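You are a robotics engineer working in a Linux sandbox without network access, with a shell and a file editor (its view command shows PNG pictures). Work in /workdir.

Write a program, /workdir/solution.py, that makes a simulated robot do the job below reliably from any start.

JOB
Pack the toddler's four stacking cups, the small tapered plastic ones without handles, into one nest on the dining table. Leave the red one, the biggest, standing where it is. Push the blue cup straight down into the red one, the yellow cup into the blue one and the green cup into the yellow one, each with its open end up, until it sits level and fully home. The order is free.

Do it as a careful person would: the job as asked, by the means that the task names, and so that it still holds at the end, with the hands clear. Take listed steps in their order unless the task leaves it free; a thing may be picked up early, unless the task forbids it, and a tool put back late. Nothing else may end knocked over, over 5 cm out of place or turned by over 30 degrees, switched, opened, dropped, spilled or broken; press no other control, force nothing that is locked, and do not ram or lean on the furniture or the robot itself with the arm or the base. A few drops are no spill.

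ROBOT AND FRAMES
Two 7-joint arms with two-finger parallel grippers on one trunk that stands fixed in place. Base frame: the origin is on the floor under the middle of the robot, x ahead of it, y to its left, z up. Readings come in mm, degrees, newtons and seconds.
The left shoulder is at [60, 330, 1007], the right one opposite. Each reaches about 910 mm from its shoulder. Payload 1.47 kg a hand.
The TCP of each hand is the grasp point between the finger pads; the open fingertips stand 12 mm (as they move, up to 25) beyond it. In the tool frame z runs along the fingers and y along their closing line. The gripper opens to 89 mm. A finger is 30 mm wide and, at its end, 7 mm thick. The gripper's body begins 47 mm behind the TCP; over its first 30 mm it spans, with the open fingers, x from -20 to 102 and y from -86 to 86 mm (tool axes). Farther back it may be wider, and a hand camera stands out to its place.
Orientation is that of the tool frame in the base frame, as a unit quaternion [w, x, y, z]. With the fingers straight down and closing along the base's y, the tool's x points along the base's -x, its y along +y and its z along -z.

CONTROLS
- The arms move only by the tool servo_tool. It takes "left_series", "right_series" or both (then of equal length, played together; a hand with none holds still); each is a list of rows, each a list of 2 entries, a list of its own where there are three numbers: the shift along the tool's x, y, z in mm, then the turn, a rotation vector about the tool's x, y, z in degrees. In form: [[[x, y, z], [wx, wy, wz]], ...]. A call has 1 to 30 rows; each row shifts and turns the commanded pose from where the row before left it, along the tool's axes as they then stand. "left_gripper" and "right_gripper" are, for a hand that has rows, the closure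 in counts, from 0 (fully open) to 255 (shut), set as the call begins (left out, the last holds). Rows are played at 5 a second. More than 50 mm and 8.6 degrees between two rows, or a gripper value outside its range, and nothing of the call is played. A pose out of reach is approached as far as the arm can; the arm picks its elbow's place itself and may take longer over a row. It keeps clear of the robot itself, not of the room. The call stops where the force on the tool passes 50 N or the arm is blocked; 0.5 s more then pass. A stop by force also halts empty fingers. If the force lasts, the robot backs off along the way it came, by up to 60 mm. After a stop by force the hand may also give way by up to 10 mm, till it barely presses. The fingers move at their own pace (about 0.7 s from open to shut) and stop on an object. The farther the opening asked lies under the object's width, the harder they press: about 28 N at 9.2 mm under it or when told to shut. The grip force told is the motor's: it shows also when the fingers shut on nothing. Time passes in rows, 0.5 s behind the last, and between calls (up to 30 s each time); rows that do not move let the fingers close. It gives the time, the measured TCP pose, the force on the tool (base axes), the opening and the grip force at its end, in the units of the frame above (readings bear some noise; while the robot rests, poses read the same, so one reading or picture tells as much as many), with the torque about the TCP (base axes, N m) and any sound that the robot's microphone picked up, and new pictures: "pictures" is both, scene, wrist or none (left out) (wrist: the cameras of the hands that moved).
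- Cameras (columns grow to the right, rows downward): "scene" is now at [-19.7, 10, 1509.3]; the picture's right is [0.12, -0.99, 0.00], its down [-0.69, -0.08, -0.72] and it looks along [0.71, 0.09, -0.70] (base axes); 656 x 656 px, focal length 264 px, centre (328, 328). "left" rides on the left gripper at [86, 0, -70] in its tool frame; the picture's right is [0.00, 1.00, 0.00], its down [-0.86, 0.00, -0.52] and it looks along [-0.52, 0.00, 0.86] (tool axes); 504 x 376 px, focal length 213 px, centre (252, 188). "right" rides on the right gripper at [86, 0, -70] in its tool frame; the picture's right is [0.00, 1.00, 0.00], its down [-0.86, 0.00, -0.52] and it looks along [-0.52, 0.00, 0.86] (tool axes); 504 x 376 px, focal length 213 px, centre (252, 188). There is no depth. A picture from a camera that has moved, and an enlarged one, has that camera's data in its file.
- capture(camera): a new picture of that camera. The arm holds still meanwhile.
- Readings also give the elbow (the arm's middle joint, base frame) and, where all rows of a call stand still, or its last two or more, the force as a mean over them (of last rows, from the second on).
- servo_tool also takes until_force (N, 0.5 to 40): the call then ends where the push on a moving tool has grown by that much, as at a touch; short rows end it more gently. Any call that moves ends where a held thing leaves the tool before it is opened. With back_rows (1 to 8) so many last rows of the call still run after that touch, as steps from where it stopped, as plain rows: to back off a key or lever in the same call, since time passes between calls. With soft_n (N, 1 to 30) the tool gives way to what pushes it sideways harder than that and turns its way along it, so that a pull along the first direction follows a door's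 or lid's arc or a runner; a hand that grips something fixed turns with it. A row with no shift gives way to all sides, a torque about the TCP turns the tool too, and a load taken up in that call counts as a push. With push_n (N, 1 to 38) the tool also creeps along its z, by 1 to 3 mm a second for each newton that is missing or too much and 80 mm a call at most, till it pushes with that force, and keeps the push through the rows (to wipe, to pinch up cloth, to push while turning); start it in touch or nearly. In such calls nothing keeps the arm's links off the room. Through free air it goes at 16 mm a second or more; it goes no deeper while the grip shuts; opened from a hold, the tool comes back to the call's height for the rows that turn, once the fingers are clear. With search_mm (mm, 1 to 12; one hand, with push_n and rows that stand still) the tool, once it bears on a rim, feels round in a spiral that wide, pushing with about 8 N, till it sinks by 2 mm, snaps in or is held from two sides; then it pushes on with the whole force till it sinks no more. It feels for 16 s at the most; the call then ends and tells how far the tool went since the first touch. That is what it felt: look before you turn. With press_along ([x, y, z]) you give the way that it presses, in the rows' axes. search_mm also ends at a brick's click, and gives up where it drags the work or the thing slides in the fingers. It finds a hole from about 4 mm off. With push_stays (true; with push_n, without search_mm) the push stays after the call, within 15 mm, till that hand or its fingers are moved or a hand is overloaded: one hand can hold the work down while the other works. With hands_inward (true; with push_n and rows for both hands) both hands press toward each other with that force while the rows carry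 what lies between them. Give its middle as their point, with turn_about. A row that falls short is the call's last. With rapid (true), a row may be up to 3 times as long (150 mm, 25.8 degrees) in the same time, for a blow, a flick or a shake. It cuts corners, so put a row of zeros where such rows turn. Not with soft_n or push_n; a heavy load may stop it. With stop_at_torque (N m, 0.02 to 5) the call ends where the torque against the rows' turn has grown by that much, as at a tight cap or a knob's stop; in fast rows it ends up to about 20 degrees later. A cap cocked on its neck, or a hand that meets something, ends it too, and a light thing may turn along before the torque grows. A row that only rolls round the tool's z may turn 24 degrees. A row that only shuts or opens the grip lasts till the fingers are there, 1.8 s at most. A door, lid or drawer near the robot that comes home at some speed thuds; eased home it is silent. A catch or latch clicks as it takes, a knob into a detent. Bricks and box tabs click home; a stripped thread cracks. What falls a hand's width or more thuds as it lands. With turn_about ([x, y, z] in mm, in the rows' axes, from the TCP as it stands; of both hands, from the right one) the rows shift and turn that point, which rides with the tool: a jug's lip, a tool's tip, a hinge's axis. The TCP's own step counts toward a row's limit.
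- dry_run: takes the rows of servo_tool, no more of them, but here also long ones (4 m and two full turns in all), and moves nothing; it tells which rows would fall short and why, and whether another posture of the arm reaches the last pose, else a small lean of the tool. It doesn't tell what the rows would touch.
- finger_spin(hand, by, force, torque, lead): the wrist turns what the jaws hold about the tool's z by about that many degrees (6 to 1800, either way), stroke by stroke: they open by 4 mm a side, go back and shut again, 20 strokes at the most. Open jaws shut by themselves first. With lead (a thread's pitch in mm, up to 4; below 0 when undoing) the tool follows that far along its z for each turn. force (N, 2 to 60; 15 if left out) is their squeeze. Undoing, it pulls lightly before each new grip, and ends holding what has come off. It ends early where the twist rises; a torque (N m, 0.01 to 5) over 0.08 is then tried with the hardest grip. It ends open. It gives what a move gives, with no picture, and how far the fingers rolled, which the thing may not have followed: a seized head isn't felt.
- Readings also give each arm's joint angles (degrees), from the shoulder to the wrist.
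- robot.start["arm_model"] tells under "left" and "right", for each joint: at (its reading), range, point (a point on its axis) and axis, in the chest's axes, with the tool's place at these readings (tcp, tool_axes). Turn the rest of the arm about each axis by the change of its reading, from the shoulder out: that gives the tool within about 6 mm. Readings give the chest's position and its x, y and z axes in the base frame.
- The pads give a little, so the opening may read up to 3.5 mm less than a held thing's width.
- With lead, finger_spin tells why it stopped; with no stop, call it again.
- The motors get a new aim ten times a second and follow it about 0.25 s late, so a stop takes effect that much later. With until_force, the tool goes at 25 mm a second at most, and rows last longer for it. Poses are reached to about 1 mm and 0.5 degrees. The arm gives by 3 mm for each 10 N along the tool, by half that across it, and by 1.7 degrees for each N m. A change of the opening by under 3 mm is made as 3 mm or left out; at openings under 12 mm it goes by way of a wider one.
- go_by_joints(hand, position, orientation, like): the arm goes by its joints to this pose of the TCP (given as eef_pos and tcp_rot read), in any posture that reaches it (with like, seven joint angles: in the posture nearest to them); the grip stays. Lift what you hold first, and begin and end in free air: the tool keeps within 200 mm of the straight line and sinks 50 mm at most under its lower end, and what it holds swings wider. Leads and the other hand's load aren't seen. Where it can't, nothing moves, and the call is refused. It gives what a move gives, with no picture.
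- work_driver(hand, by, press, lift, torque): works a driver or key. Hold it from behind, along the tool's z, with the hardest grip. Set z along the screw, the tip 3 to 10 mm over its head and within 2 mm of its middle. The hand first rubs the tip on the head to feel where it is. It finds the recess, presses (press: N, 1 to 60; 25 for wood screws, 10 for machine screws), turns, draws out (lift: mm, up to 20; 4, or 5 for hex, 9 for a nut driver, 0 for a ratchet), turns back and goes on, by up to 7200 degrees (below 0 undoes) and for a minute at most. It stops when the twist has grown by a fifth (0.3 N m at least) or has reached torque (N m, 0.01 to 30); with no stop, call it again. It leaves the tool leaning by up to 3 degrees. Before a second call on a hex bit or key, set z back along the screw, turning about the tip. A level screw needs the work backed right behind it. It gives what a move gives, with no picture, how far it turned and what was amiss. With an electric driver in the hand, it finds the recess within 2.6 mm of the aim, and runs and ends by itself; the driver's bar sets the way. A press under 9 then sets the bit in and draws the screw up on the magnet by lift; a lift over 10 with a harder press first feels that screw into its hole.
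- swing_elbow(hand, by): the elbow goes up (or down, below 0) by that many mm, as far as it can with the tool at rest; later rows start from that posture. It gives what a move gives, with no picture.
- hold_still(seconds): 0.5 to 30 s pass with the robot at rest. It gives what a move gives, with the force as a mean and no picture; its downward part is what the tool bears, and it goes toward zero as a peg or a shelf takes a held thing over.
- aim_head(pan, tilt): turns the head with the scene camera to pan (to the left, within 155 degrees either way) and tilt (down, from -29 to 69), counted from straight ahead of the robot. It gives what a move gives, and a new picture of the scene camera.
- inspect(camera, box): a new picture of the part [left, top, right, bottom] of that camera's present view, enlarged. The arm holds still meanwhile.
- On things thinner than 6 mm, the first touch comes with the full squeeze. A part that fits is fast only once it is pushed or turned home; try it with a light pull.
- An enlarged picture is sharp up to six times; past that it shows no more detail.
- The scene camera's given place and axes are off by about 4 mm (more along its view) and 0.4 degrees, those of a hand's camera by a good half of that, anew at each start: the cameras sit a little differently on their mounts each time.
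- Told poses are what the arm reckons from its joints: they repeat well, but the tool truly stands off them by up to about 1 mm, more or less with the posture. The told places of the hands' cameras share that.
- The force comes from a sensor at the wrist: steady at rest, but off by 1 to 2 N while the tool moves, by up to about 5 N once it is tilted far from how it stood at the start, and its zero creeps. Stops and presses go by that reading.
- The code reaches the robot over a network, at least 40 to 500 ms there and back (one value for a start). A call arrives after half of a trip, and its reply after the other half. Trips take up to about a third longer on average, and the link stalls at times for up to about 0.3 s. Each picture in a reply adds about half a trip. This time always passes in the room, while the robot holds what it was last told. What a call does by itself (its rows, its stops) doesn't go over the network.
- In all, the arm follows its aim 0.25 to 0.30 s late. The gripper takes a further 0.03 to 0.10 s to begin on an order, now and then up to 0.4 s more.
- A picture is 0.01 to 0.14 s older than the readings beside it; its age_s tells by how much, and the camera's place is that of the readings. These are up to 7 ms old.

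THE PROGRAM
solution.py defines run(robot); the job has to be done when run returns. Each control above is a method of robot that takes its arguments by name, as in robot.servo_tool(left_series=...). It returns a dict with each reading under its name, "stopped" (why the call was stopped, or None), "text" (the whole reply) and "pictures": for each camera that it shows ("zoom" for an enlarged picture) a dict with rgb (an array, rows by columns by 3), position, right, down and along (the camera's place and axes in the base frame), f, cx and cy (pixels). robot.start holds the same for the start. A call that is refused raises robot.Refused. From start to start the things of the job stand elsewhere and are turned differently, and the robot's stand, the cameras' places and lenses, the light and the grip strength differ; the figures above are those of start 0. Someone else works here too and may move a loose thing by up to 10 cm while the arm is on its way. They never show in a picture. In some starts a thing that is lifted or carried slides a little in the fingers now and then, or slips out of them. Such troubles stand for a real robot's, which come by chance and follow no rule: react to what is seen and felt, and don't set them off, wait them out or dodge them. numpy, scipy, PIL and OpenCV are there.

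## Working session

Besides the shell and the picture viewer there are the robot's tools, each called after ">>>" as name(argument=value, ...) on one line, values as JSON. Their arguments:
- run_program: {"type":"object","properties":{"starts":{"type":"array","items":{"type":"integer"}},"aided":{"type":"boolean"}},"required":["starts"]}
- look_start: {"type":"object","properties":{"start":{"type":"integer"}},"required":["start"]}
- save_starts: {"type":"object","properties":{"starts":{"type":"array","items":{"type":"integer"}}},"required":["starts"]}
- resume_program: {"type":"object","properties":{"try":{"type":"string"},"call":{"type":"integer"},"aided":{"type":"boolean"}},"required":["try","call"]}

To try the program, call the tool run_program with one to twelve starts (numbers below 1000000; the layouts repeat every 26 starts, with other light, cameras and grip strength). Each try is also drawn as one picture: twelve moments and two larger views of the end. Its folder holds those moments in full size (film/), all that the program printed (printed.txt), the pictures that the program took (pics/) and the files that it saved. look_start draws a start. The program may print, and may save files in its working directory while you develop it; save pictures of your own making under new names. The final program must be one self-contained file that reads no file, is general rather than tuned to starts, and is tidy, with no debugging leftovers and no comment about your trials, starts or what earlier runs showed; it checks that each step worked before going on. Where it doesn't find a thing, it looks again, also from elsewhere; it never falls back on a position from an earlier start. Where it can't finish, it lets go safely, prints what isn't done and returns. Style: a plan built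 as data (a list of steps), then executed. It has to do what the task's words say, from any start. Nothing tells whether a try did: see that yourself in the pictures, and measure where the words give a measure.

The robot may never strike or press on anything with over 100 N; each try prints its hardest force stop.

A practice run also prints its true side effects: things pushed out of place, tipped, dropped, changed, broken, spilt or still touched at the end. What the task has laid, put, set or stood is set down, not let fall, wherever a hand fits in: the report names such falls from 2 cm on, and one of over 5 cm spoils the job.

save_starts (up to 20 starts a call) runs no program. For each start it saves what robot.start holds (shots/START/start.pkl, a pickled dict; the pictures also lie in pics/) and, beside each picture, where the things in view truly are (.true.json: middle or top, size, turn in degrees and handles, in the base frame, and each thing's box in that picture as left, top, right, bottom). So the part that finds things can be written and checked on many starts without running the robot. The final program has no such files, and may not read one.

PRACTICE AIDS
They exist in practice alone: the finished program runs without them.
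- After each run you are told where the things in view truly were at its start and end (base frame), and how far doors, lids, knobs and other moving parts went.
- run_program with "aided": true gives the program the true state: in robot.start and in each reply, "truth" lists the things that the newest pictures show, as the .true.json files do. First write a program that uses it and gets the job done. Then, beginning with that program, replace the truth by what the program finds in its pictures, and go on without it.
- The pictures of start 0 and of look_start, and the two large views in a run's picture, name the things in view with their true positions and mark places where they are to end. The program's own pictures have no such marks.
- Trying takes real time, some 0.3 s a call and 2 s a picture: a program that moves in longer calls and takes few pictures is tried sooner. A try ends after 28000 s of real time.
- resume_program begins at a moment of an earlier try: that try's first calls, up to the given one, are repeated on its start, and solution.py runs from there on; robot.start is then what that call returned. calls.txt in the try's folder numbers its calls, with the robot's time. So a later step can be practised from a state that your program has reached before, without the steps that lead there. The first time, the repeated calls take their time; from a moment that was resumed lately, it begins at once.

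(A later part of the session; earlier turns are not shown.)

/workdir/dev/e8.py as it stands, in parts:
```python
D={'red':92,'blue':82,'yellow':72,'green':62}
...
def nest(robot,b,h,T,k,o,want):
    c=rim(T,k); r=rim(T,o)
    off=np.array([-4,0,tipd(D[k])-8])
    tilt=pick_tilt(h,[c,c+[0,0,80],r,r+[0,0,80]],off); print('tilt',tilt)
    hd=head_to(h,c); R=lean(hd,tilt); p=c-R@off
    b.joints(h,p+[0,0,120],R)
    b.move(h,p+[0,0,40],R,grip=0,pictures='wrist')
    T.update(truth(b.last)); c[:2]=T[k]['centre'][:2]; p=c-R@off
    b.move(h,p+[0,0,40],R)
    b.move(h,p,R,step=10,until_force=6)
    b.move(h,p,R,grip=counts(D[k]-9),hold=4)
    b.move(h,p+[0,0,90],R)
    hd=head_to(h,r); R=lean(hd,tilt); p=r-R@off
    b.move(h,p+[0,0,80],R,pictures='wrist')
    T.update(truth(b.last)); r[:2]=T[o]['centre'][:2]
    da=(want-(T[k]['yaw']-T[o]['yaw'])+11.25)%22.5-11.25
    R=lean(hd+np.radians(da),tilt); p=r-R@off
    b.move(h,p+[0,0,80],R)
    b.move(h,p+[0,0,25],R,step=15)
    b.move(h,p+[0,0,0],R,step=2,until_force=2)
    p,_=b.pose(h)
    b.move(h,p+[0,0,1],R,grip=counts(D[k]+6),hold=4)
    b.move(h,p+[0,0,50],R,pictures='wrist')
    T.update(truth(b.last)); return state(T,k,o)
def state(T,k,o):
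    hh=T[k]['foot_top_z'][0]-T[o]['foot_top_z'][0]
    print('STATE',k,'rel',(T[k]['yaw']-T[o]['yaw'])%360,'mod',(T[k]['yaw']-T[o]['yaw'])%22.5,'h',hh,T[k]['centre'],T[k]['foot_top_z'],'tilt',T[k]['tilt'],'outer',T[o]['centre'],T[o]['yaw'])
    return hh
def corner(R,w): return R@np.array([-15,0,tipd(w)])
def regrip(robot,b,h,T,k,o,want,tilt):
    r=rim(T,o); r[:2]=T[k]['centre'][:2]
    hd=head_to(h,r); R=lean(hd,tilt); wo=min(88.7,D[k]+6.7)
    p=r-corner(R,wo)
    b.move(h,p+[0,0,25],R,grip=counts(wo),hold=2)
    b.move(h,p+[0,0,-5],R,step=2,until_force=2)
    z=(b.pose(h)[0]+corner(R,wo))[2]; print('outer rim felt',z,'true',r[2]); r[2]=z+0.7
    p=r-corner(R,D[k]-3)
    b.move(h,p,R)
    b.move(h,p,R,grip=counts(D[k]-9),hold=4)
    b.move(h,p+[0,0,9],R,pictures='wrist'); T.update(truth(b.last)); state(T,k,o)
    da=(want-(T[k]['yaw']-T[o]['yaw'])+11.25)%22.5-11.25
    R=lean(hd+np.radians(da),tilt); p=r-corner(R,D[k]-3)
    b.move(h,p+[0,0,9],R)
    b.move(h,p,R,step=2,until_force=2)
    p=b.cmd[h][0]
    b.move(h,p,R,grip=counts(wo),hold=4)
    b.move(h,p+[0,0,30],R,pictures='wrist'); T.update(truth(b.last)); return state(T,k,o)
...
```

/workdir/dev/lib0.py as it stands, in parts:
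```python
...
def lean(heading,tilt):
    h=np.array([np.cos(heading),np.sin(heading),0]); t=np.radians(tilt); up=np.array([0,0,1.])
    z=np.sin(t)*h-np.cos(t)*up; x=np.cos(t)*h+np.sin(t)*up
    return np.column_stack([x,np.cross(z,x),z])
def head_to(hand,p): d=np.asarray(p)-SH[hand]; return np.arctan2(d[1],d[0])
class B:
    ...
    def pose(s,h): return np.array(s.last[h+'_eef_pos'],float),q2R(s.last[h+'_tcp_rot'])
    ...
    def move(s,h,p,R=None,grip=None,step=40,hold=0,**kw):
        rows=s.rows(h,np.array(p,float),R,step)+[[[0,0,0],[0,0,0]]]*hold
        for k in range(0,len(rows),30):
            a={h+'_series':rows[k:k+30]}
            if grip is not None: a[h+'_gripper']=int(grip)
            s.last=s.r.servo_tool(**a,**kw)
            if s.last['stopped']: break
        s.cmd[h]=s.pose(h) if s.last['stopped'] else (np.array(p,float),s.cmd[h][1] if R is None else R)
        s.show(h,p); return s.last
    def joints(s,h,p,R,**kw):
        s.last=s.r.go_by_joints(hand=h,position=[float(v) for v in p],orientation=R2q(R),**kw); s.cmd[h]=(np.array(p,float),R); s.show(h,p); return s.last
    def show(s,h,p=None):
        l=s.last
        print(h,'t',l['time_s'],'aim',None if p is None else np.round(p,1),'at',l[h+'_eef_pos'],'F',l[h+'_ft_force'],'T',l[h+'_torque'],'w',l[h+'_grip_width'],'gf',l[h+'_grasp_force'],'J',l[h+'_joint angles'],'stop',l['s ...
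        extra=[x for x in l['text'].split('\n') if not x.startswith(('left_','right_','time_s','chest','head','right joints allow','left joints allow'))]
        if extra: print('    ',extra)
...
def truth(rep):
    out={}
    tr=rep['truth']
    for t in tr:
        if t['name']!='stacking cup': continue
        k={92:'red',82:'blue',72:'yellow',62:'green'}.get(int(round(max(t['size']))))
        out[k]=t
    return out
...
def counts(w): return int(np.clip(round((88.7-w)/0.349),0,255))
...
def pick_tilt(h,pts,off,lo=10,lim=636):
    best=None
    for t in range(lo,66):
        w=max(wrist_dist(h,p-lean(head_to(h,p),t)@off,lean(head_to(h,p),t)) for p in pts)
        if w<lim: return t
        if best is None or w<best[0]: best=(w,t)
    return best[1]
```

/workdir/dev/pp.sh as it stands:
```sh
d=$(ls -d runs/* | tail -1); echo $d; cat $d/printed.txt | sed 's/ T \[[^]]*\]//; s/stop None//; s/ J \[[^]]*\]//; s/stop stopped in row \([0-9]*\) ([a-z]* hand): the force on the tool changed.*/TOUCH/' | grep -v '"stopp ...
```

>>> run_program(starts=[9], aided=true)

```text
start 9: the program ran to its end; ended at 77 s after 45 calls; force stops 0; side effects: none; picture: runs/019_start9/film.png
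truly, at the start (base frame, mm): stacking cup middle [762.0, -39.0, 775.0], turned -19.0 degrees; stacking cup middle [616.0, 155.0, 778.0], turned -82.0 degrees; stacking cup middle [762.0, 226.0, 772.0], turned -127.0 degrees; stacking cup middle [552.0, -22.0, 769.0], turned -94.0 degrees
truly, at the end (base frame, mm): stacking cup middle [704.0, -23.0, 775.0], turned -16.0 degrees; stacking cup middle [616.0, 155.0, 778.0], turned -82.0 degrees; stacking cup middle [704.0, -23.0, 778.0], turned -141.0 degrees; stacking cup middle [704.0, -23.0, 780.0], turned -86.0 degrees; mug middle [912.0, -204.0, 798.0], turned -50.0 degrees; salt shaker middle [1050.0, 50.0, 794.0], turned -90.0 degrees; empty seltzer can middle [1050.0, -250.0, 811.0], turned -90.0 degrees
truly, parts that move: lunch box lid turns from 0 (shut) to 130 (open) degrees: -0 at the start, -0 to -0 on the way, -0 at the end
ilt 10
left t 59.2 aim [553.5 -23.  920.8] at [552.8, -23.4, 920.6] F [-0.1, 0.4, 0.4] T [-0.06, -0.02, -0.02] w 78.8 gf 0.1 J [33.1, 21.4, 2.9, 99.6, -1.5, 49.1, 1.0] stop None
left t 60.3 aim [553.5 -23.  840.8] at [554.2, -22.6, 841.4] F [0.0, 0.1, 0.5] T [-0.03, -0.01, -0.01] w 88.8 gf 0.1 J [32.9, 27.8, 2.9, 104.0, -2.1, 38.4, 1.3] stop None
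left t 61.3 aim [553.5 -23.  840.8] at [553.8, -22.4, 841.0] F [-0.1, 0.2, 0.1] T [-0.04, -0.02, -0.01] w 88.8 gf 0.1 J [32.9, 27.7, 2.9, 104.1, -2.1, 38.3, 1.3] stop None
left t 63.6 aim [553.5 -23.  800.8] at [553.8, -22.6, 801.1] F [0.2, 0.0, -0.2] T [-0.01, 0.02, -0.01] w 88.8 gf 0.1 J [33.0, 31.8, 2.7, 105.0, -2.5, 33.3, 1.6] stop None
left t 65.7 aim [553.5 -23.  800.8] at [553.3, -22.8, 800.9] F [0.1, 0.2, 0.2] T [-0.04, 0.0, -0.01] w 59.9 gf 27.8 J [33.0, 31.8, 2.8, 105.1, -2.5, 33.3, 1.6] stop None
left t 67.0 aim [553.5 -23.  890.8] at [553.1, -22.8, 890.3] F [0.1, 0.3, -0.2] T [-0.06, -0.01, -0.02] w 59.9 gf 27.8 J [32.5, 23.6, 3.5, 101.7, -2.0, 45.0, 1.3] stop None
left t 68.5 aim [705.6 -23.9 892.8] at [705.7, -24.2, 893.2] F [-0.3, -0.1, 0.7] T [-0.02, -0.03, -0.01] w 59.6 gf 25.7 J [28.1, 54.0, 1.3, 51.0, -1.0, 65.0, 0.1] stop None
left t 69.5 aim [705.6 -23.7 892.8] at [705.7, -23.9, 893.1] F [0.1, 0.2, -0.1] T [-0.04, 0.01, -0.01] w 59.6 gf 25.7 J [28.9, 53.9, 0.1, 51.3, -1.0, 64.8, 4.8] stop None
left t 71.0 aim [705.6 -23.7 837.8] at [705.8, -23.6, 838.2] F [0.3, 0.3, 0.5] T [-0.05, 0.05, -0.02] w 59.6 gf 25.3 J [28.8, 56.0, 0.2, 56.6, -1.1, 57.4, 4.9] stop None
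left t 73.8 aim [705.6 -23.7 812.8] at [706.4, -24.1, 823.6] F [0.0, 0.1, 0.4] T [-0.02, 0.02, -0.01] w 59.6 gf 25.4 J [28.8, 57.3, 0.2, 56.6, -1.2, 56.1, 4.9] stop stopped in row 10 (left hand): the force on the tool changed by as much as was asked; the commanded pose now lies on the row's line, as far along as the tool got
     ["stopped in row 10 (left hand): the force on the tool changed by as much as was asked; the commanded pose now lies on the row's line, as far along as the tool got"]
left t 75.5 aim [706.4 -24.1 824.6] at [706.2, -23.8, 824.7] F [0.2, 0.1, 0.0] T [-0.04, 0.01, -0.01] w 68.1 gf 0.0 J [28.8, 57.1, 0.2, 56.7, -1.1, 56.2, 4.9] stop None
left t 76.6 aim [706.4 -24.1 873.6] at [705.6, -23.5, 872.7] F [0.0, 0.2, -0.4] T [-0.03, -0.01, 0.0] w 68.1 gf 0.1 J [28.7, 54.5, 0.3, 53.5, -1.2, 62.2, 4.8] stop None
STATE green rel 55.0 mod 10.0 h 4.0 [704.0, -23.0, 780.0] [761.0, 798.0] tilt 0 outer [704.0, -23.0, 778.0] -141.0
```

```bash
cd /workdir && sh dev/pp.sh
```

```text
runs/019_start9
tilt 23
left t 3.5 aim [763.  -39.5 927.6] at [763.2, -39.5, 928.0] F [0.0, 0.3, 0.5] w 88.8 gf 0.0 
left t 4.6 aim [763.  -39.5 847.6] at [762.8, -39.9, 849.4] F [0.3, 0.3, 1.0] w 88.8 gf 0.0 
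left t 5.7 aim [729.  -35.5 847.6] at [729.4, -35.5, 848.4] F [0.3, 0.3, 0.4] w 88.8 gf 0.1 
left t 8.0 aim [729.  -35.5 807.6] at [728.6, -35.7, 807.1] F [0.1, 0.2, 0.3] w 88.8 gf 0.1 
left t 9.9 aim [729.  -35.5 807.6] at [728.5, -35.8, 807.1] F [0.0, 0.1, 0.4] w 72.9 gf 0.2 
left t 11.6 aim [729.  -35.5 897.6] at [728.9, -35.5, 897.3] F [0.1, 0.1, 0.2] w 72.9 gf 0.1 
left t 13.7 aim [617.  154.7 893.6] at [616.8, 154.9, 893.5] F [0.1, 0.1, 0.3] w 72.9 gf 0.1 
left t 14.7 aim [617.1 154.7 893.6] at [617.1, 154.5, 893.7] F [0.3, 0.3, 0.3] w 72.9 gf 0.1 
left t 16.2 aim [617.1 154.7 838.6] at [617.4, 155.1, 838.4] F [0.3, 0.3, 0.5] w 72.9 gf 0.0 
left t 18.3 aim [617.1 154.7 813.6] at [617.5, 155.0, 827.9] F [0.3, 0.1, 1.0] w 72.9 gf 0.1 TOUCH
left t 20.0 aim [617.5 155.  828.9] at [616.9, 154.8, 828.8] F [0.2, 0.2, 0.4] w 88.1 gf 0.0 
left t 21.1 aim [617.5 155.  877.9] at [616.6, 155.5, 877.3] F [0.1, 0.3, 0.3] w 88.1 gf 0.0 
STATE blue rel 64.0 mod 19.0 h 0.0 [705.0, -24.0, 775.0] [750.0, 800.0] tilt 0 outer [616.0, 155.0, 778.0] -82.0
tilt 10
left t 23.3 aim [764.2 225.7 924.4] at [764.4, 225.9, 923.9] F [0.0, 0.5, 0.3] w 88.1 gf 0.0 
left t 24.5 aim [764.2 225.7 844.4] at [764.3, 225.5, 844.4] F [0.3, 0.1, -0.4] w 88.1 gf 0.1 
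left t 25.5 aim [764.2 225.7 844.4] at [764.3, 225.5, 844.5] F [0.2, 0.3, 0.2] w 88.1 gf 0.1 
left t 27.8 aim [764.2 225.7 804.4] at [764.4, 225.5, 804.4] F [0.1, 0.2, 0.3] w 88.1 gf 0.1 
left t 29.9 aim [764.2 225.7 804.4] at [764.3, 225.5, 804.6] F [0.1, 0.2, 0.3] w 68.8 gf 21.6 
left t 31.4 aim [764.2 225.7 894.4] at [764.5, 225.8, 895.1] F [0.2, 0.1, 0.2] w 68.5 gf 21.4 
left t 33.6 aim [707.  -25.1 890.4] at [707.0, -25.0, 890.5] F [0.0, -0.7, 0.0] w 67.0 gf 15.4 
left t 34.8 aim [706.7 -25.4 890.4] at [706.5, -25.6, 889.8] F [-0.1, 0.2, -0.2] w 67.0 gf 15.8 
left t 36.3 aim [706.7 -25.4 835.4] at [706.8, -25.3, 835.6] F [-0.1, 0.2, 0.2] w 67.0 gf 16.0 
left t 38.8 aim [706.7 -25.4 810.4] at [706.7, -25.5, 821.7] F [0.0, 0.3, 0.5] w 67.0 gf 15.8 TOUCH
left t 40.5 aim [706.7 -25.5 822.7] at [706.6, -25.4, 822.7] F [-0.2, 0.2, 0.2] w 78.1 gf 0.0 
left t 41.6 aim [706.7 -25.5 871.7] at [706.8, -25.8, 871.5] F [0.1, 0.3, 0.3] w 78.1 gf 0.0 
STATE yellow rel 227.0 mod 2.0 h 8.0 [704.0, -23.0, 783.0] [758.0, 807.0] tilt 3 outer [705.0, -24.0, 775.0] -18.0
left t 43.4 aim [708.5 -25.5 846.1] at [709.1, -24.9, 846.0] F [0.0, 0.4, 0.5] w 78.1 gf 0.0 
left t 47.5 aim [708.5 -25.5 816.1] at [709.0, -25.5, 817.1] F [0.2, 0.4, 0.9] w 78.4 gf 0.8 TOUCH
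outer rim felt 795.9585899540145 true 800.0
left t 48.6 aim [707.2 -24.8 820.3] at [706.6, -24.4, 820.9] F [0.1, 0.2, 0.4] w 78.1 gf 0.2 
left t 50.9 aim [707.2 -24.8 820.3] at [707.3, -25.1, 824.1] F [0.5, 0.0, 3.5] w 68.5 gf 16.6 
left t 51.8 aim [707.2 -24.8 829.3] at [706.6, -24.3, 830.0] F [0.1, 0.6, 0.0] w 68.1 gf 16.1 
STATE yellow rel 227.0 mod 2.0 h 9.0 [704.0, -23.0, 789.0] [765.0, 812.0] tilt 3 outer [704.0, -23.0, 781.0] -17.0
left t 53.0 aim [707.5 -24.2 829.3] at [707.2, -23.9, 830.5] F [0.2, 0.5, 0.5] w 68.1 gf 16.5 
left t 54.8 aim [707.5 -24.2 820.3] at [707.5, -24.1, 823.9] F [0.1, 0.3, 1.1] w 68.1 gf 15.7 TOUCH
left t 56.5 aim [707.5 -24.1 823.9] at [707.6, -24.0, 823.9] F [0.4, 0.4, 0.5] w 78.8 gf 0.1 
left t 57.5 aim [707.5 -24.1 853.9] at [707.1, -24.6, 854.6] F [0.4, 0.2, 1.1] w 78.8 gf 0.0 
STATE yellow rel 235.0 mod 10.0 h 7.0 [704.0, -23.0, 778.0] [757.0, 800.0] tilt 0 outer [704.0, -23.0, 775.0] -16.0
tilt 10
left t 59.2 aim [553.5 -23.  920.8] at [552.8, -23.4, 920.6] F [-0.1, 0.4, 0.4] w 78.8 gf 0.1 
left t 60.3 aim [553.5 -23.  840.8] at [554.2, -22.6, 841.4] F [0.0, 0.1, 0.5] w 88.8 gf 0.1 
left t 61.3 aim [553.5 -23.  840.8] at [553.8, -22.4, 841.0] F [-0.1, 0.2, 0.1] w 88.8 gf 0.1 
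left t 63.6 aim [553.5 -23.  800.8] at [553.8, -22.6, 801.1] F [0.2, 0.0, -0.2] w 88.8 gf 0.1 
left t 65.7 aim [553.5 -23.  800.8] at [553.3, -22.8, 800.9] F [0.1, 0.2, 0.2] w 59.9 gf 27.8 
left t 67.0 aim [553.5 -23.  890.8] at [553.1, -22.8, 890.3] F [0.1, 0.3, -0.2] w 59.9 gf 27.8 
left t 68.5 aim [705.6 -23.9 892.8] at [705.7, -24.2, 893.2] F [-0.3, -0.1, 0.7] w 59.6 gf 25.7 
left t 69.5 aim [705.6 -23.7 892.8] at [705.7, -23.9, 893.1] F [0.1, 0.2, -0.1] w 59.6 gf 25.7 
left t 71.0 aim [705.6 -23.7 837.8] at [705.8, -23.6, 838.2] F [0.3, 0.3, 0.5] w 59.6 gf 25.3 
left t 73.8 aim [705.6 -23.7 812.8] at [706.4, -24.1, 823.6] F [0.0, 0.1, 0.4] w 59.6 gf 25.4 TOUCH
left t 75.5 aim [706.4 -24.1 824.6] at [706.2, -23.8, 824.7] F [0.2, 0.1, 0.0] w 68.1 gf 0.0 
left t 76.6 aim [706.4 -24.1 873.6] at [705.6, -23.5, 872.7] F [0.0, 0.2, -0.4] w 68.1 gf 0.1 
STATE green rel 55.0 mod 10.0 h 4.0 [704.0, -23.0, 780.0] [761.0, 798.0] tilt 0 outer [704.0, -23.0, 778.0] -141.0
```

View /workdir/runs/019_start9/film.png

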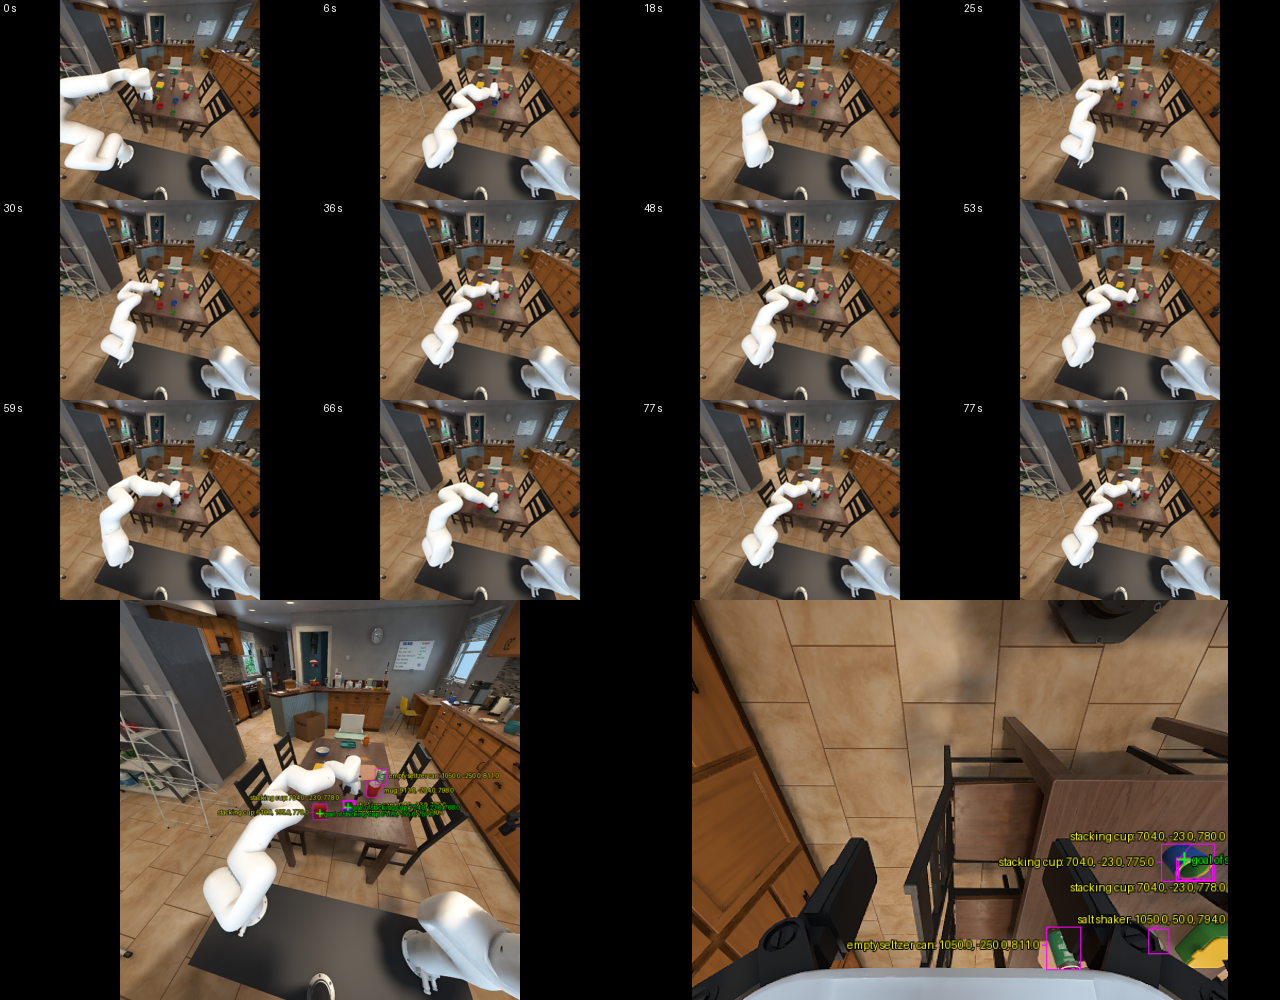

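```bash
cd /workdir && python3 - <<'EOF'
s=open('dev/e8.py').read()
s=s.replace("""    b.move(h,p+[0,0,40],R,grip=0,pictures='wrist')
    T.update(truth(b.last)); c[:2]=T[k]['centre'][:2]; p=c-R@off
    b.move(h,p+[0,0,40],R)
""","""    for i in range(5):
        b.move(h,p+[0,0,40],R,grip=0,pictures='wrist',hold=3)
        T.update(truth(b.last)); d=np.hypot(*(c[:2]-T[k]['centre'][:2])); c[:2]=T[k]['centre'][:2]; p=c-R@off
        if d<1.5: break
""")
s=s.replace("""    b.move(h,p+[0,0,-5],R,step=2,until_force=2)
    z=(b.pose(h)[0]+corner(R,wo))[2]; print('outer rim felt',z,'true',r[2]); r[2]=z+0.7
""","""    r[2]+=0.7
""")
s=s.replace("b.move(h,p,R)\n    b.move(h,p,R,grip=counts(D[k]-9),hold=4)\n    b.move(h,p+[0,0,9],R,pictures='wrist'); T.update(truth(b.last)); state(T,k,o)",
"b.move(h,p,R,step=3,until_force=3)\n    b.move(h,p,R,grip=counts(D[k]-9),hold=4)\n    b.move(h,p+[0,0,9],R,pictures='wrist'); T.update(truth(b.last)); state(T,k,o)\n    b.move(h,p+[0,0,9],R,hold=8,pictures='wrist'); T.update(truth(b.last)); state(T,k,o)")
open('dev/e8.py','w').write(s)
EOF
(cat dev/lib0.py dev/e8.py; echo "WANT=(11.25,11.25,11.25); PUSH=(0,0,0); RT=30") > solution.py
```

```text
(no output)
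```

>>> run_program(starts=[9], aided=true)

```text
start 9: the program ran to its end; ended at 131 s after 79 calls; force stops 20, the hardest at 194 N; side effects: toycup tipped; toycup tipped; toycup was pushed out of place; picture: runs/020_start9/film.png
truly, at the start (base frame, mm): stacking cup middle [762.0, -39.0, 775.0], turned -19.0 degrees; stacking cup middle [616.0, 155.0, 778.0], turned -82.0 degrees; stacking cup middle [762.0, 226.0, 772.0], turned -127.0 degrees; stacking cup middle [552.0, -22.0, 769.0], turned -94.0 degrees
truly, at the end (base frame, mm): stacking cup middle [561.0, 25.0, 42.0], turned -33.0 degrees; stacking cup middle [567.0, 34.0, 41.0], turned -46.0 degrees; stacking cup middle [573.0, 115.0, 772.0], turned -110.0 degrees; stacking cup middle [573.0, 115.0, 776.0], turned -79.0 degrees
truly, parts that move: lunch box lid turns from 0 (shut) to 130 (open) degrees: -0 at the start, -0 to -0 on the way, -0 at the end
4.3, -2.2, 37.9, 1.4] stop None
     ['stops so far: 20, the hardest at 194 N']
left t 115.8 aim [553.5 -23.  800.8] at [553.8, -23.1, 801.0] F [0.1, 0.2, 0.1] T [-0.04, -0.01, -0.01] w 88.8 gf 0.0 J [32.6, 31.9, 3.2, 105.2, -2.6, 33.0, 1.7] stop None
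     ['stops so far: 20, the hardest at 194 N']
left t 117.9 aim [553.5 -23.  800.8] at [554.0, -23.2, 801.3] F [0.1, 0.1, 0.3] T [-0.03, -0.01, 0.0] w 59.9 gf 27.3 J [32.6, 31.8, 3.2, 105.2, -2.6, 33.0, 1.7] stop None
     ['stops so far: 20, the hardest at 194 N']
left t 119.2 aim [553.5 -23.  890.8] at [554.1, -22.7, 891.0] F [0.0, -0.2, -0.3] T [0.01, -0.02, -0.01] w 59.9 gf 26.9 J [31.9, 23.5, 4.0, 101.8, -2.0, 44.7, 1.3] stop None
     ['stops so far: 20, the hardest at 194 N']
left t 121.5 aim [574.7 114.3 886.8] at [575.0, 113.9, 887.4] F [0.1, 0.1, -0.1] T [-0.04, 0.0, -0.01] w 59.6 gf 25.7 J [23.7, 15.2, -1.0, 114.6, 0.2, 40.1, 0.0] stop None
     ['stops so far: 20, the hardest at 194 N']
left t 122.5 aim [574.7 114.5 886.8] at [575.0, 114.0, 887.2] F [0.2, 0.3, -0.1] T [-0.06, 0.01, -0.02] w 59.6 gf 25.6 J [25.2, 15.2, -2.2, 114.5, -1.1, 40.2, 8.0] stop None
     ['stops so far: 20, the hardest at 194 N']
left t 124.8 aim [574.7 114.5 831.8] at [574.8, 114.6, 831.9] F [0.1, 0.3, -0.1] T [-0.07, 0.0, -0.02] w 59.6 gf 25.9 J [24.9, 20.6, -2.0, 117.1, -1.1, 32.2, 8.0] stop None
     ['stops so far: 20, the hardest at 194 N']
left t 127.5 aim [574.7 114.5 806.8] at [575.4, 114.2, 817.1] F [0.0, 0.2, 0.5] T [-0.04, 0.02, -0.01] w 59.6 gf 25.7 J [24.8, 22.4, -1.9, 117.3, -1.1, 30.3, 8.0] stop stopped in row 10 (left hand): the force on the tool changed by as much as was asked; the commanded pose now lies on the row's line, as far along as the tool got
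     ['stops so far: 20, the hardest at 194 N', "stopped in row 10 (left hand): the force on the tool changed by as much as was asked; the commanded pose now lies on the row's line, as far along as the tool got"]
left t 129.2 aim [575.4 114.2 818.1] at [575.3, 114.1, 818.3] F [0.1, 0.3, 0.3] T [-0.06, 0.0, -0.01] w 68.1 gf 0.0 J [24.8, 22.3, -1.9, 117.3, -1.1, 30.4, 8.0] stop None
     ['stops so far: 20, the hardest at 194 N']
left t 130.3 aim [575.4 114.2 867.1] at [575.3, 114.2, 867.2] F [0.2, 0.2, 0.0] T [-0.05, 0.01, -0.02] w 68.1 gf 0.0 J [24.8, 17.1, -1.8, 115.5, -1.2, 37.3, 8.0] stop None
     ['stops so far: 20, the hardest at 194 N']
STATE green rel 31.0 mod 8.5 h 7.0 [573.0, 115.0, 776.0] [757.0, 795.0] tilt 0 outer [573.0, 115.0, 772.0] -110.0
```

```bash
cd /workdir && sh dev/pp.sh
```

```text
runs/020_start9
tilt 23
left t 3.6 aim [763.  -39.5 927.6] at [762.9, -39.4, 928.1] F [0.2, 0.1, 0.6] w 88.8 gf 0.0 
left t 5.3 aim [763.  -39.5 847.6] at [762.9, -39.8, 847.8] F [0.1, 0.2, 0.3] w 88.8 gf 0.0 
left t 7.7 aim [763.  -39.5 807.6] at [763.2, -39.5, 807.6] F [-0.2, 0.1, 0.6] w 88.8 gf 0.1 
left t 9.6 aim [763.  -39.5 807.6] at [763.0, -39.7, 807.8] F [-0.1, 0.2, 0.7] w 80.7 gf 27.7 
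left t 11.7 aim [763.  -39.5 897.6] at [762.4, -39.6, 895.9] F [-0.1, 0.2, 0.4] w 80.7 gf 28.0 
left t 14.6 aim [617.  154.7 893.6] at [617.5, 154.8, 893.9] F [0.2, 0.3, 0.1] w 80.7 gf 27.1 
left t 16.3 aim [617.  154.6 893.6] at [616.8, 154.7, 893.7] F [0.3, 0.2, 0.1] w 80.7 gf 27.1 
left t 17.8 aim [617.  154.6 838.6] at [617.3, 154.7, 837.9] F [0.6, 0.4, 0.3] w 80.7 gf 27.4 
left t 20.3 aim [617.  154.6 813.6] at [617.2, 154.6, 825.9] F [0.3, 0.2, 0.7] w 80.7 gf 27.5 TOUCH
left t 22.0 aim [617.2 154.6 826.9] at [617.0, 154.7, 827.1] F [0.2, 0.2, 0.4] w 88.4 gf 0.1 
left t 23.1 aim [617.2 154.6 875.9] at [616.2, 154.7, 876.0] F [0.1, 0.3, 0.2] w 88.4 gf 0.0 
STATE blue rel 68.0 mod 0.5 h 16.0 [616.0, 155.0, 791.0] [766.0, 816.0] tilt 0 outer [616.0, 155.0, 778.0] -82.0
left t 24.7 aim [622.7 152.9 848.9] at [622.3, 153.1, 848.4] F [0.2, 0.4, 0.6] w 88.4 gf 0.0 
left t 27.0 aim [620.9 153.4 827.8] at [620.7, 153.8, 827.4] F [0.1, 0.3, 0.5] w 88.4 gf 0.2 
left t 28.9 aim [620.9 153.4 827.8] at [620.7, 154.0, 827.8] F [0.2, 0.4, 0.9] w 81.8 gf 27.7 
left t 29.8 aim [620.9 153.4 836.8] at [620.4, 153.1, 836.8] F [0.1, 0.4, 0.2] w 80.7 gf 25.5 
STATE blue rel 72.0 mod 4.5 h 24.0 [615.0, 155.0, 800.0] [774.0, 826.0] tilt 1 outer [616.0, 155.0, 778.0] -82.0
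left t 32.4 aim [620.9 153.4 836.8] at [620.5, 153.2, 836.8] F [0.1, 0.4, 0.2] w 80.7 gf 25.3 
STATE blue rel 72.0 mod 4.5 h 24.0 [615.0, 155.0, 800.0] [774.0, 826.0] tilt 1 outer [616.0, 155.0, 778.0] -82.0
left t 33.4 aim [621.1 154.  836.8] at [620.9, 154.2, 836.7] F [0.3, 0.4, 0.1] w 80.7 gf 25.9 
left t 35.1 aim [621.1 154.  827.8] at [620.9, 154.5, 827.3] F [0.3, 0.4, 0.4] w 80.7 gf 25.2 
left t 37.0 aim [621.1 154.  827.8] at [620.9, 154.5, 827.4] F [0.3, 0.5, 0.6] w 88.8 gf 0.1 
left t 38.0 aim [621.1 154.  857.8] at [621.2, 154.5, 857.3] F [0.2, 0.4, 0.6] w 88.8 gf 0.0 
STATE blue rel 80.0 mod 12.5 h 9.0 [615.0, 156.0, 784.0] [759.0, 808.0] tilt 0 outer [615.0, 156.0, 778.0] -83.0
tilt 10
left t 40.4 aim [764.2 225.7 924.4] at [764.1, 225.9, 923.9] F [0.1, 0.0, 0.5] w 88.8 gf 0.0 
left t 42.1 aim [764.2 225.7 844.4] at [764.0, 225.9, 844.1] F [0.1, 0.2, 0.1] w 88.8 gf 0.1 
left t 44.3 aim [823.2 306.7 844.4] at [822.2, 307.2, 843.8] F [0.1, 0.3, 0.1] w 88.8 gf 0.0 
left t 46.7 aim [823.2 306.7 804.4] at [823.2, 306.4, 804.9] F [0.2, 0.2, 0.2] w 88.8 gf 0.1 
left t 49.0 aim [823.2 306.7 804.4] at [823.4, 306.4, 804.5] F [0.2, 0.2, 0.4] w 68.8 gf 22.0 
left t 50.1 aim [823.2 306.7 894.4] at [821.7, 307.3, 854.5] F [0.2, 0.1, 0.0] w 68.8 gf 21.8 
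     ['left hand out of reach, approached as far as the arm can: row 2 (row 2: the arm is stretched; short by 10.0 mm and 0.0 degrees)']
left t 53.1 aim [617.1 155.3 898.4] at [615.8, 156.0, 857.5] F [0.0, 0.3, -0.2] w 65.9 gf 15.4 
left t 54.4 aim [559.2 114.4 898.4] at [558.7, 114.8, 858.2] F [0.1, 0.2, -0.2] w 65.9 gf 15.6 
left t 56.7 aim [559.2 114.4 843.4] at [558.3, 115.0, 803.2] F [0.7, -0.2, 2.3] w 65.9 gf 15.6 
     ['heard: thud']
left t 57.8 aim [559.2 114.4 818.4] at [557.3, 115.3, 803.3] F [0.1, 0.3, 1.1] w 65.9 gf 15.8 TOUCH
left t 59.5 aim [557.3 115.3 804.3] at [557.7, 114.8, 804.2] F [0.3, 0.4, 0.0] w 78.1 gf 0.0 
left t 60.7 aim [557.3 115.3 853.3] at [557.9, 115.0, 853.1] F [0.2, 0.3, 0.1] w 78.1 gf 0.1 
STATE yellow rel 265.0 mod 17.5 h 763.0 [553.0, 117.0, 772.0] [750.0, 794.0] tilt 0 outer [561.0, 25.0, 42.0] -33.0
left t 62.2 aim [557.7 115.  143.1] at [557.2, 113.7, 769.2] F [-1.0, 0.5, 3.3] w 78.4 gf 0.2 stop stopped in row 4 (left hand): the force on the tool passed its limit at 87 N (the readings are from after the stop); the 
     ['stops so far: 1, the hardest at 87 N', 'stopped in row 4 (left hand): the force on the tool passed its limit at 87 N (the readings are from after the stop); the commanded pose is now the measured one']
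left t 63.4 aim [556.4 115.5 121.3] at [557.0, 113.6, 769.2] F [-0.9, 0.2, 2.4] w 78.4 gf 0.8 TOUCH
left t 64.8 aim [556.4 115.5 121.3] at [562.8, 112.7, 772.6] F [-1.5, 0.8, 6.2] w 65.9 gf 17.6 stop stopped in row 3 (left hand): the force on the tool passed its limit at 61 N (the readings are from after the stop); the
     ['stops so far: 2, the hardest at 87 N', 'stopped in row 3 (left hand): the force on the tool passed its limit at 61 N (the readings are from after the stop); the commanded pose is now the measured one']
left t 65.8 aim [556.4 115.5 130.3] at [562.7, 112.6, 772.7] F [-2.7, 0.8, 5.0] w 65.9 gf 14.8 stop stopped in row 2 (left hand): the force on the tool passed its limit at 62 N (the readings are from after the stop); the
     ['stops so far: 3, the hardest at 87 N', 'stopped in row 2 (left hand): the force on the tool passed its limit at 62 N (the readings are from after the stop); the commanded pose is now the measured one']
STATE yellow rel 264.0 mod 16.5 h 763.0 [553.0, 116.0, 772.0] [750.0, 794.0] tilt 0 outer [561.0, 25.0, 42.0] -33.0
left t 67.1 aim [556.4 115.5 130.3] at [568.1, 110.3, 763.6] F [1.6, 0.3, 0.5] w 86.6 gf 9.4 stop stopped in row 2 (left hand): the force on the tool passed its limit at 194 N (the readings are from after the stop); the 
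     ['stops so far: 4, the hardest at 194 N', 'stopped in row 2 (left hand): the force on the tool passed its limit at 194 N (the readings are from after the stop); the commanded pose is now the measured one']
STATE yellow rel 263.0 mod 15.5 h 764.0 [556.0, 115.0, 773.0] [751.0, 795.0] tilt 1 outer [561.0, 25.0, 42.0] -33.0
left t 68.2 aim [556.3 115.3 130.3] at [568.5, 110.8, 772.9] F [-1.9, 0.8, 3.6] w 66.2 gf 14.8 stop stopped in row 2 (left hand): the force on the tool passed its limit at 63 N (the readings are from after the stop); the
     ['stops so far: 5, the hardest at 194 N', 'stopped in row 2 (left hand): the force on the tool passed its limit at 63 N (the readings are from after the stop); the commanded pose is now the measured one']
left t 69.3 aim [556.3 115.3 121.3] at [568.9, 110.7, 773.0] F [0.2, 0.3, 1.0] w 66.2 gf 14.1 TOUCH
left t 71.4 aim [568.9 110.7 773. ] at [569.8, 111.1, 772.4] F [0.0, 0.2, 0.5] w 78.4 gf 0.0 
     ['stops so far: 5, the hardest at 194 N']
left t 73.1 aim [568.9 110.7 803. ] at [570.2, 111.0, 804.0] F [0.1, 0.3, 0.4] w 78.4 gf 0.1 
     ['stops so far: 5, the hardest at 194 N']
STATE yellow rel 262.0 mod 14.5 h 763.0 [556.0, 115.0, 772.0] [750.0, 794.0] tilt 0 outer [561.0, 25.0, 42.0] -33.0
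left t 74.4 aim [560.7 113.  143.1] at [570.6, 110.4, 773.9] F [-1.4, 1.3, 5.8] w 69.9 gf 1.1 stop stopped in row 3 (left hand): the force on the tool passed its limit at 62 N (the readings are from after the stop); the 
     ['stops so far: 6, the hardest at 194 N', 'stopped in row 3 (left hand): the force on the tool passed its limit at 62 N (the readings are from after the stop); the commanded pose is now the measured one']
left t 75.5 aim [559.4 113.5 121.3] at [570.5, 109.8, 771.6] F [-0.3, 0.3, 1.9] w 78.4 gf 0.5 TOUCH
left t 77.2 aim [559.4 113.5 121.3] at [575.2, 109.0, 773.4] F [-0.3, 0.7, 6.3] w 68.8 gf 11.5 stop stopped in row 3 (left hand): the force on the tool passed its limit at 100 N (the readings are from after the stop); th
     ['stops so far: 7, the hardest at 194 N', 'stopped in row 3 (left hand): the force on the tool passed its limit at 100 N (the readings are from after the stop); the commanded pose is now the measured one']
left t 78.2 aim [559.4 113.5 130.3] at [576.2, 109.1, 773.3] F [-2.8, 1.1, 5.7] w 68.8 gf 23.2 stop stopped in row 3 (left hand): the force on the tool passed its limit at 60 N (the readings are from after the stop); the
     ['stops so far: 8, the hardest at 194 N', 'stopped in row 3 (left hand): the force on the tool passed its limit at 60 N (the readings are from after the stop); the commanded pose is now the measured one']
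STATE yellow rel 262.0 mod 14.5 h 763.0 [559.0, 117.0, 772.0] [750.0, 794.0] tilt 0 outer [561.0, 25.0, 42.0] -33.0
left t 79.4 aim [559.4 113.5 130.3] at [579.6, 108.9, 770.3] F [-3.9, 2.6, 9.3] w 76.2 gf 2.1 stop stopped in row 2 (left hand): the force on the tool passed its limit at 102 N (the readings are from after the stop); the
     ['stops so far: 9, the hardest at 194 N', 'stopped in row 2 (left hand): the force on the tool passed its limit at 102 N (the readings are from after the stop); the commanded pose is now the measured one']
STATE yellow rel 267.0 mod 19.5 h 763.0 [558.0, 119.0, 772.0] [750.0, 794.0] tilt 0 outer [561.0, 25.0, 42.0] -33.0
left t 80.6 aim [559.1 113.1 130.3] at [590.4, 104.9, 769.5] F [-0.9, 0.8, 6.0] w 74.0 gf 22.4 stop stopped in row 3 (left hand): the force on the tool passed its limit at 60 N (the readings are from after the stop); the
     ['stops so far: 10, the hardest at 194 N', 'stopped in row 3 (left hand): the force on the tool passed its limit at 60 N (the readings are from after the stop); the commanded pose is now the measured one']
left t 81.7 aim [559.1 113.1 121.3] at [590.7, 104.7, 769.6] F [0.6, 0.2, 3.0] w 74.0 gf 22.7 TOUCH
left t 83.4 aim [590.7 104.7 769.6] at [590.5, 105.3, 770.3] F [-0.2, 0.4, 3.9] w 79.5 gf 0.3 
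     ['stops so far: 10, the hardest at 194 N']
left t 84.3 aim [590.7 104.7 799.6] at [590.1, 105.6, 798.6] F [-0.3, 0.5, 0.6] w 78.8 gf 0.0 
     ['stops so far: 10, the hardest at 194 N']
STATE yellow rel 272.0 mod 2.0 h 763.0 [565.0, 119.0, 772.0] [750.0, 794.0] tilt 0 outer [561.0, 25.0, 42.0] -33.0
left t 86.1 aim [569.7 117.  143.1] at [595.1, 103.5, 770.6] F [-0.8, 1.0, 6.0] w 77.0 gf 1.6 stop stopped in row 3 (left hand): the force on the tool passed its limit at 75 N (the readings are from after the stop); the 
     ['stops so far: 11, the hardest at 194 N', 'stopped in row 3 (left hand): the force on the tool passed its limit at 75 N (the readings are from after the stop); the commanded pose is now the measured one']
left t 87.2 aim [568.4 117.6 121.3] at [594.7, 103.1, 771.5] F [-0.9, 0.7, 3.2] w 75.8 gf 0.6 TOUCH
left t 88.4 aim [568.4 117.6 121.3] at [598.9, 100.8, 768.3] F [-1.6, 1.1, 4.2] w 67.0 gf 1.0 stop stopped in row 3 (left hand): the force on the tool passed its limit at 72 N (the readings are from after the stop); the 
     ['stops so far: 12, the hardest at 194 N', 'stopped in row 3 (left hand): the force on the tool passed its limit at 72 N (the readings are from after the stop); the commanded pose is now the measured one']
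left t 89.5 aim [568.4 117.6 130.3] at [609.6, 97.1, 769.6] F [-0.8, 2.9, 7.1] w 65.9 gf 0.7 stop stopped in row 3 (left hand): the force on the tool passed its limit at 87 N (the readings are from after the stop); the c
     ['stops so far: 13, the hardest at 194 N', 'stopped in row 3 (left hand): the force on the tool passed its limit at 87 N (the readings are from after the stop); the commanded pose is now the measured one']
STATE yellow rel 275.0 mod 5.0 h 763.0 [569.0, 121.0, 772.0] [750.0, 794.0] tilt 1 outer [561.0, 25.0, 42.0] -33.0
left t 90.7 aim [568.4 117.6 130.3] at [619.2, 92.7, 770.7] F [-3.0, 2.1, 6.9] w 61.0 gf 2.1 stop stopped in row 3 (left hand): the force on the tool passed its limit at 63 N (the readings are from after the stop); the c
     ['stops so far: 14, the hardest at 194 N', 'stopped in row 3 (left hand): the force on the tool passed its limit at 63 N (the readings are from after the stop); the commanded pose is now the measured one']
STATE yellow rel 280.0 mod 10.0 h 763.0 [573.0, 118.0, 772.0] [750.0, 794.0] tilt 0 outer [561.0, 25.0, 42.0] -33.0
left t 92.2 aim [568.4 117.7 130.3] at [627.1, 88.9, 769.1] F [1.1, 1.0, 4.2] w 62.5 gf 0.1 stop stopped in row 3 (left hand): the force on the tool passed its limit at 56 N (the readings are from after the stop); the co
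     ['stops so far: 15, the hardest at 194 N', 'stopped in row 3 (left hand): the force on the tool passed its limit at 56 N (the readings are from after the stop); the commanded pose is now the measured one']
left t 93.1 aim [568.4 117.7 121.3] at [626.2, 88.5, 772.5] F [-2.0, 1.5, 6.9] w 60.3 gf 0.8 TOUCH
left t 95.5 aim [626.2  88.5 772.5] at [626.5, 88.9, 770.9] F [0.5, 0.1, 4.1] w 78.8 gf 0.0 
     ['stops so far: 15, the hardest at 194 N']
left t 96.5 aim [626.2  88.5 802.5] at [626.4, 89.7, 799.2] F [0.3, 0.2, 0.6] w 78.8 gf 0.1 
     ['stops so far: 15, the hardest at 194 N']
STATE yellow rel 280.0 mod 10.0 h 763.0 [575.0, 118.0, 772.0] [750.0, 794.0] tilt 0 outer [561.0, 25.0, 42.0] -33.0
left t 98.3 aim [579.7 116.1 143.1] at [629.7, 88.8, 772.0] F [0.5, 0.3, 5.2] w 72.9 gf 0.0 stop stopped in row 4 (left hand): the force on the tool passed its limit at 77 N (the readings are from after the stop); the co
     ['stops so far: 16, the hardest at 194 N', 'stopped in row 4 (left hand): the force on the tool passed its limit at 77 N (the readings are from after the stop); the commanded pose is now the measured one']
left t 99.5 aim [578.4 116.6 121.3] at [628.8, 87.9, 771.5] F [-1.1, 1.0, 4.0] w 79.2 gf 0.5 TOUCH
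left t 101.0 aim [578.4 116.6 121.3] at [631.6, 87.0, 775.5] F [1.5, -0.4, 3.9] w 60.3 gf 0.0 stop stopped in row 3 (left hand): the force on the tool passed its limit at 61 N (the readings are from after the stop); the 
     ['stops so far: 17, the hardest at 194 N', 'stopped in row 3 (left hand): the force on the tool passed its limit at 61 N (the readings are from after the stop); the commanded pose is now the measured one']
left t 102.3 aim [578.4 116.6 130.3] at [634.4, 84.9, 776.0] F [-2.4, 0.7, 7.8] w 55.9 gf 4.4 stop stopped in row 3 (left hand): the force on the tool passed its limit at 61 N (the readings are from after the stop); the 
     ['stops so far: 18, the hardest at 194 N', 'stopped in row 3 (left hand): the force on the tool passed its limit at 61 N (the readings are from after the stop); the commanded pose is now the measured one']
STATE yellow rel 280.0 mod 10.0 h 763.0 [575.0, 118.0, 772.0] [750.0, 794.0] tilt 0 outer [561.0, 25.0, 42.0] -33.0
left t 103.5 aim [578.4 116.6 130.3] at [638.5, 82.7, 773.9] F [-1.9, 2.3, 5.4] w 61.4 gf 0.5 stop stopped in row 3 (left hand): the force on the tool passed its limit at 77 N (the readings are from after the stop); the 
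     ['stops so far: 19, the hardest at 194 N', 'stopped in row 3 (left hand): the force on the tool passed its limit at 77 N (the readings are from after the stop); the commanded pose is now the measured one']
STATE yellow rel 279.0 mod 9.0 h 763.0 [574.0, 116.0, 772.0] [750.0, 794.0] tilt 0 outer [561.0, 25.0, 42.0] -33.0
left t 104.8 aim [578.5 116.7 130.3] at [645.0, 79.9, 769.1] F [-3.7, 1.9, 6.3] w 67.0 gf 1.3 stop stopped in row 3 (left hand): the force on the tool passed its limit at 78 N (the readings are from after the stop); the 
     ['stops so far: 20, the hardest at 194 N', 'stopped in row 3 (left hand): the force on the tool passed its limit at 78 N (the readings are from after the stop); the commanded pose is now the measured one']
left t 105.9 aim [578.5 116.7 121.3] at [646.6, 79.6, 770.9] F [0.0, 0.7, 4.3] w 74.4 gf 0.1 TOUCH
left t 108.6 aim [646.6  79.6 770.9] at [647.0, 78.8, 771.3] F [2.1, -0.8, 4.4] w 79.2 gf 1.0 
     ['stops so far: 20, the hardest at 194 N']
left t 109.7 aim [646.6  79.6 800.9] at [646.0, 78.5, 800.5] F [0.4, 0.5, 0.5] w 79.2 gf 0.1 
     ['stops so far: 20, the hardest at 194 N']
STATE yellow rel 283.0 mod 13.0 h 763.0 [573.0, 115.0, 772.0] [750.0, 794.0] tilt 0 outer [561.0, 25.0, 42.0] -33.0
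tilt 10
left t 111.7 aim [553.5 -23.  920.8] at [553.7, -23.6, 920.5] F [0.0, 0.1, 0.1] w 79.2 gf 0.0 
     ['stops so far: 20, the hardest at 194 N']
left t 113.4 aim [553.5 -23.  840.8] at [553.9, -22.9, 840.7] F [0.1, 0.1, 0.0] w 88.8 gf 0.1 
     ['stops so far: 20, the hardest at 194 N']
left t 115.8 aim [553.5 -23.  800.8] at [553.8, -23.1, 801.0] F [0.1, 0.2, 0.1] w 88.8 gf 0.0 
     ['stops so far: 20, the hardest at 194 N']
left t 117.9 aim [553.5 -23.  800.8] at [554.0, -23.2, 801.3] F [0.1, 0.1, 0.3] w 59.9 gf 27.3 
     ['stops so far: 20, the hardest at 194 N']
left t 119.2 aim [553.5 -23.  890.8] at [554.1, -22.7, 891.0] F [0.0, -0.2, -0.3] w 59.9 gf 26.9 
     ['stops so far: 20, the hardest at 194 N']
left t 121.5 aim [574.7 114.3 886.8] at [575.0, 113.9, 887.4] F [0.1, 0.1, -0.1] w 59.6 gf 25.7 
     ['stops so far: 20, the hardest at 194 N']
left t 122.5 aim [574.7 114.5 886.8] at [575.0, 114.0, 887.2] F [0.2, 0.3, -0.1] w 59.6 gf 25.6 
     ['stops so far: 20, the hardest at 194 N']
left t 124.8 aim [574.7 114.5 831.8] at [574.8, 114.6, 831.9] F [0.1, 0.3, -0.1] w 59.6 gf 25.9 
     ['stops so far: 20, the hardest at 194 N']
left t 127.5 aim [574.7 114.5 806.8] at [575.4, 114.2, 817.1] F [0.0, 0.2, 0.5] w 59.6 gf 25.7 TOUCH
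left t 129.2 aim [575.4 114.2 818.1] at [575.3, 114.1, 818.3] F [0.1, 0.3, 0.3] w 68.1 gf 0.0 
     ['stops so far: 20, the hardest at 194 N']
left t 130.3 aim [575.4 114.2 867.1] at [575.3, 114.2, 867.2] F [0.2, 0.2, 0.0] w 68.1 gf 0.0 
     ['stops so far: 20, the hardest at 194 N']
STATE green rel 31.0 mod 8.5 h 7.0 [573.0, 115.0, 776.0] [757.0, 795.0] tilt 0 outer [573.0, 115.0, 772.0] -110.0
```

```bash
cd /workdir && python3 - <<'EOF'
s=open('dev/lib0.py').read()
s=s.replace("""        rows=s.rows(h,np.array(p,float),R,step)+[[[0,0,0],[0,0,0]]]*hold
""","""        Rn=s.cmd[h][1] if R is None else R
        low=p[2]+min(Rn[2]@[x,0,25] for x in(-15,15))
        assert low>735 and (low>775 or 'until_force' in kw or np.linalg.norm(p-s.cmd[h][0])<12 or p[2]>s.cmd[h][0][2]),('too low',p)
        rows=s.rows(h,np.array(p,float),R,step)+[[[0,0,0],[0,0,0]]]*hold
""")
s=s.replace("""        s.show(h,p); return s.last
    def joints""","""        s.show(h,p)
        assert 'out of reach' not in s.last['text'] and 'passed its limit' not in s.last['text']
        assert s.last['stopped'] or np.linalg.norm(s.pose(h)[0]-p)<s.tol
        return s.last
    tol=8
    def joints""")
open('dev/lib0.py','w').write(s)
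s=open('dev/e8.py').read()
s=s.replace("""        if d<1.5: break
""","""        if d<1.5: break
        tilt=pick_tilt(h,[c,c+[0,0,80],r,r+[0,0,80]],off); hd=head_to(h,c); R=lean(hd,tilt); p=c-R@off
""")
s=s.replace("""    b.move(h,p+[0,0,90],R)
""","""    assert b.last[h+'_grasp_force']>10
    b.move(h,p+[0,0,80],R)
""")
s=s.replace("""    return hh
""","""    assert -1<hh<40 and np.hypot(*(np.array(T[k]['centre'])-T[o]['centre'])[:2])<8
    return hh
""")
open('dev/e8.py','w').write(s)
EOF
(cat dev/lib0.py dev/e8.py; echo "WANT=(11.25,11.25,11.25); PUSH=(0,0,0); RT=30") > solution.py
```

```text
(no output)
```

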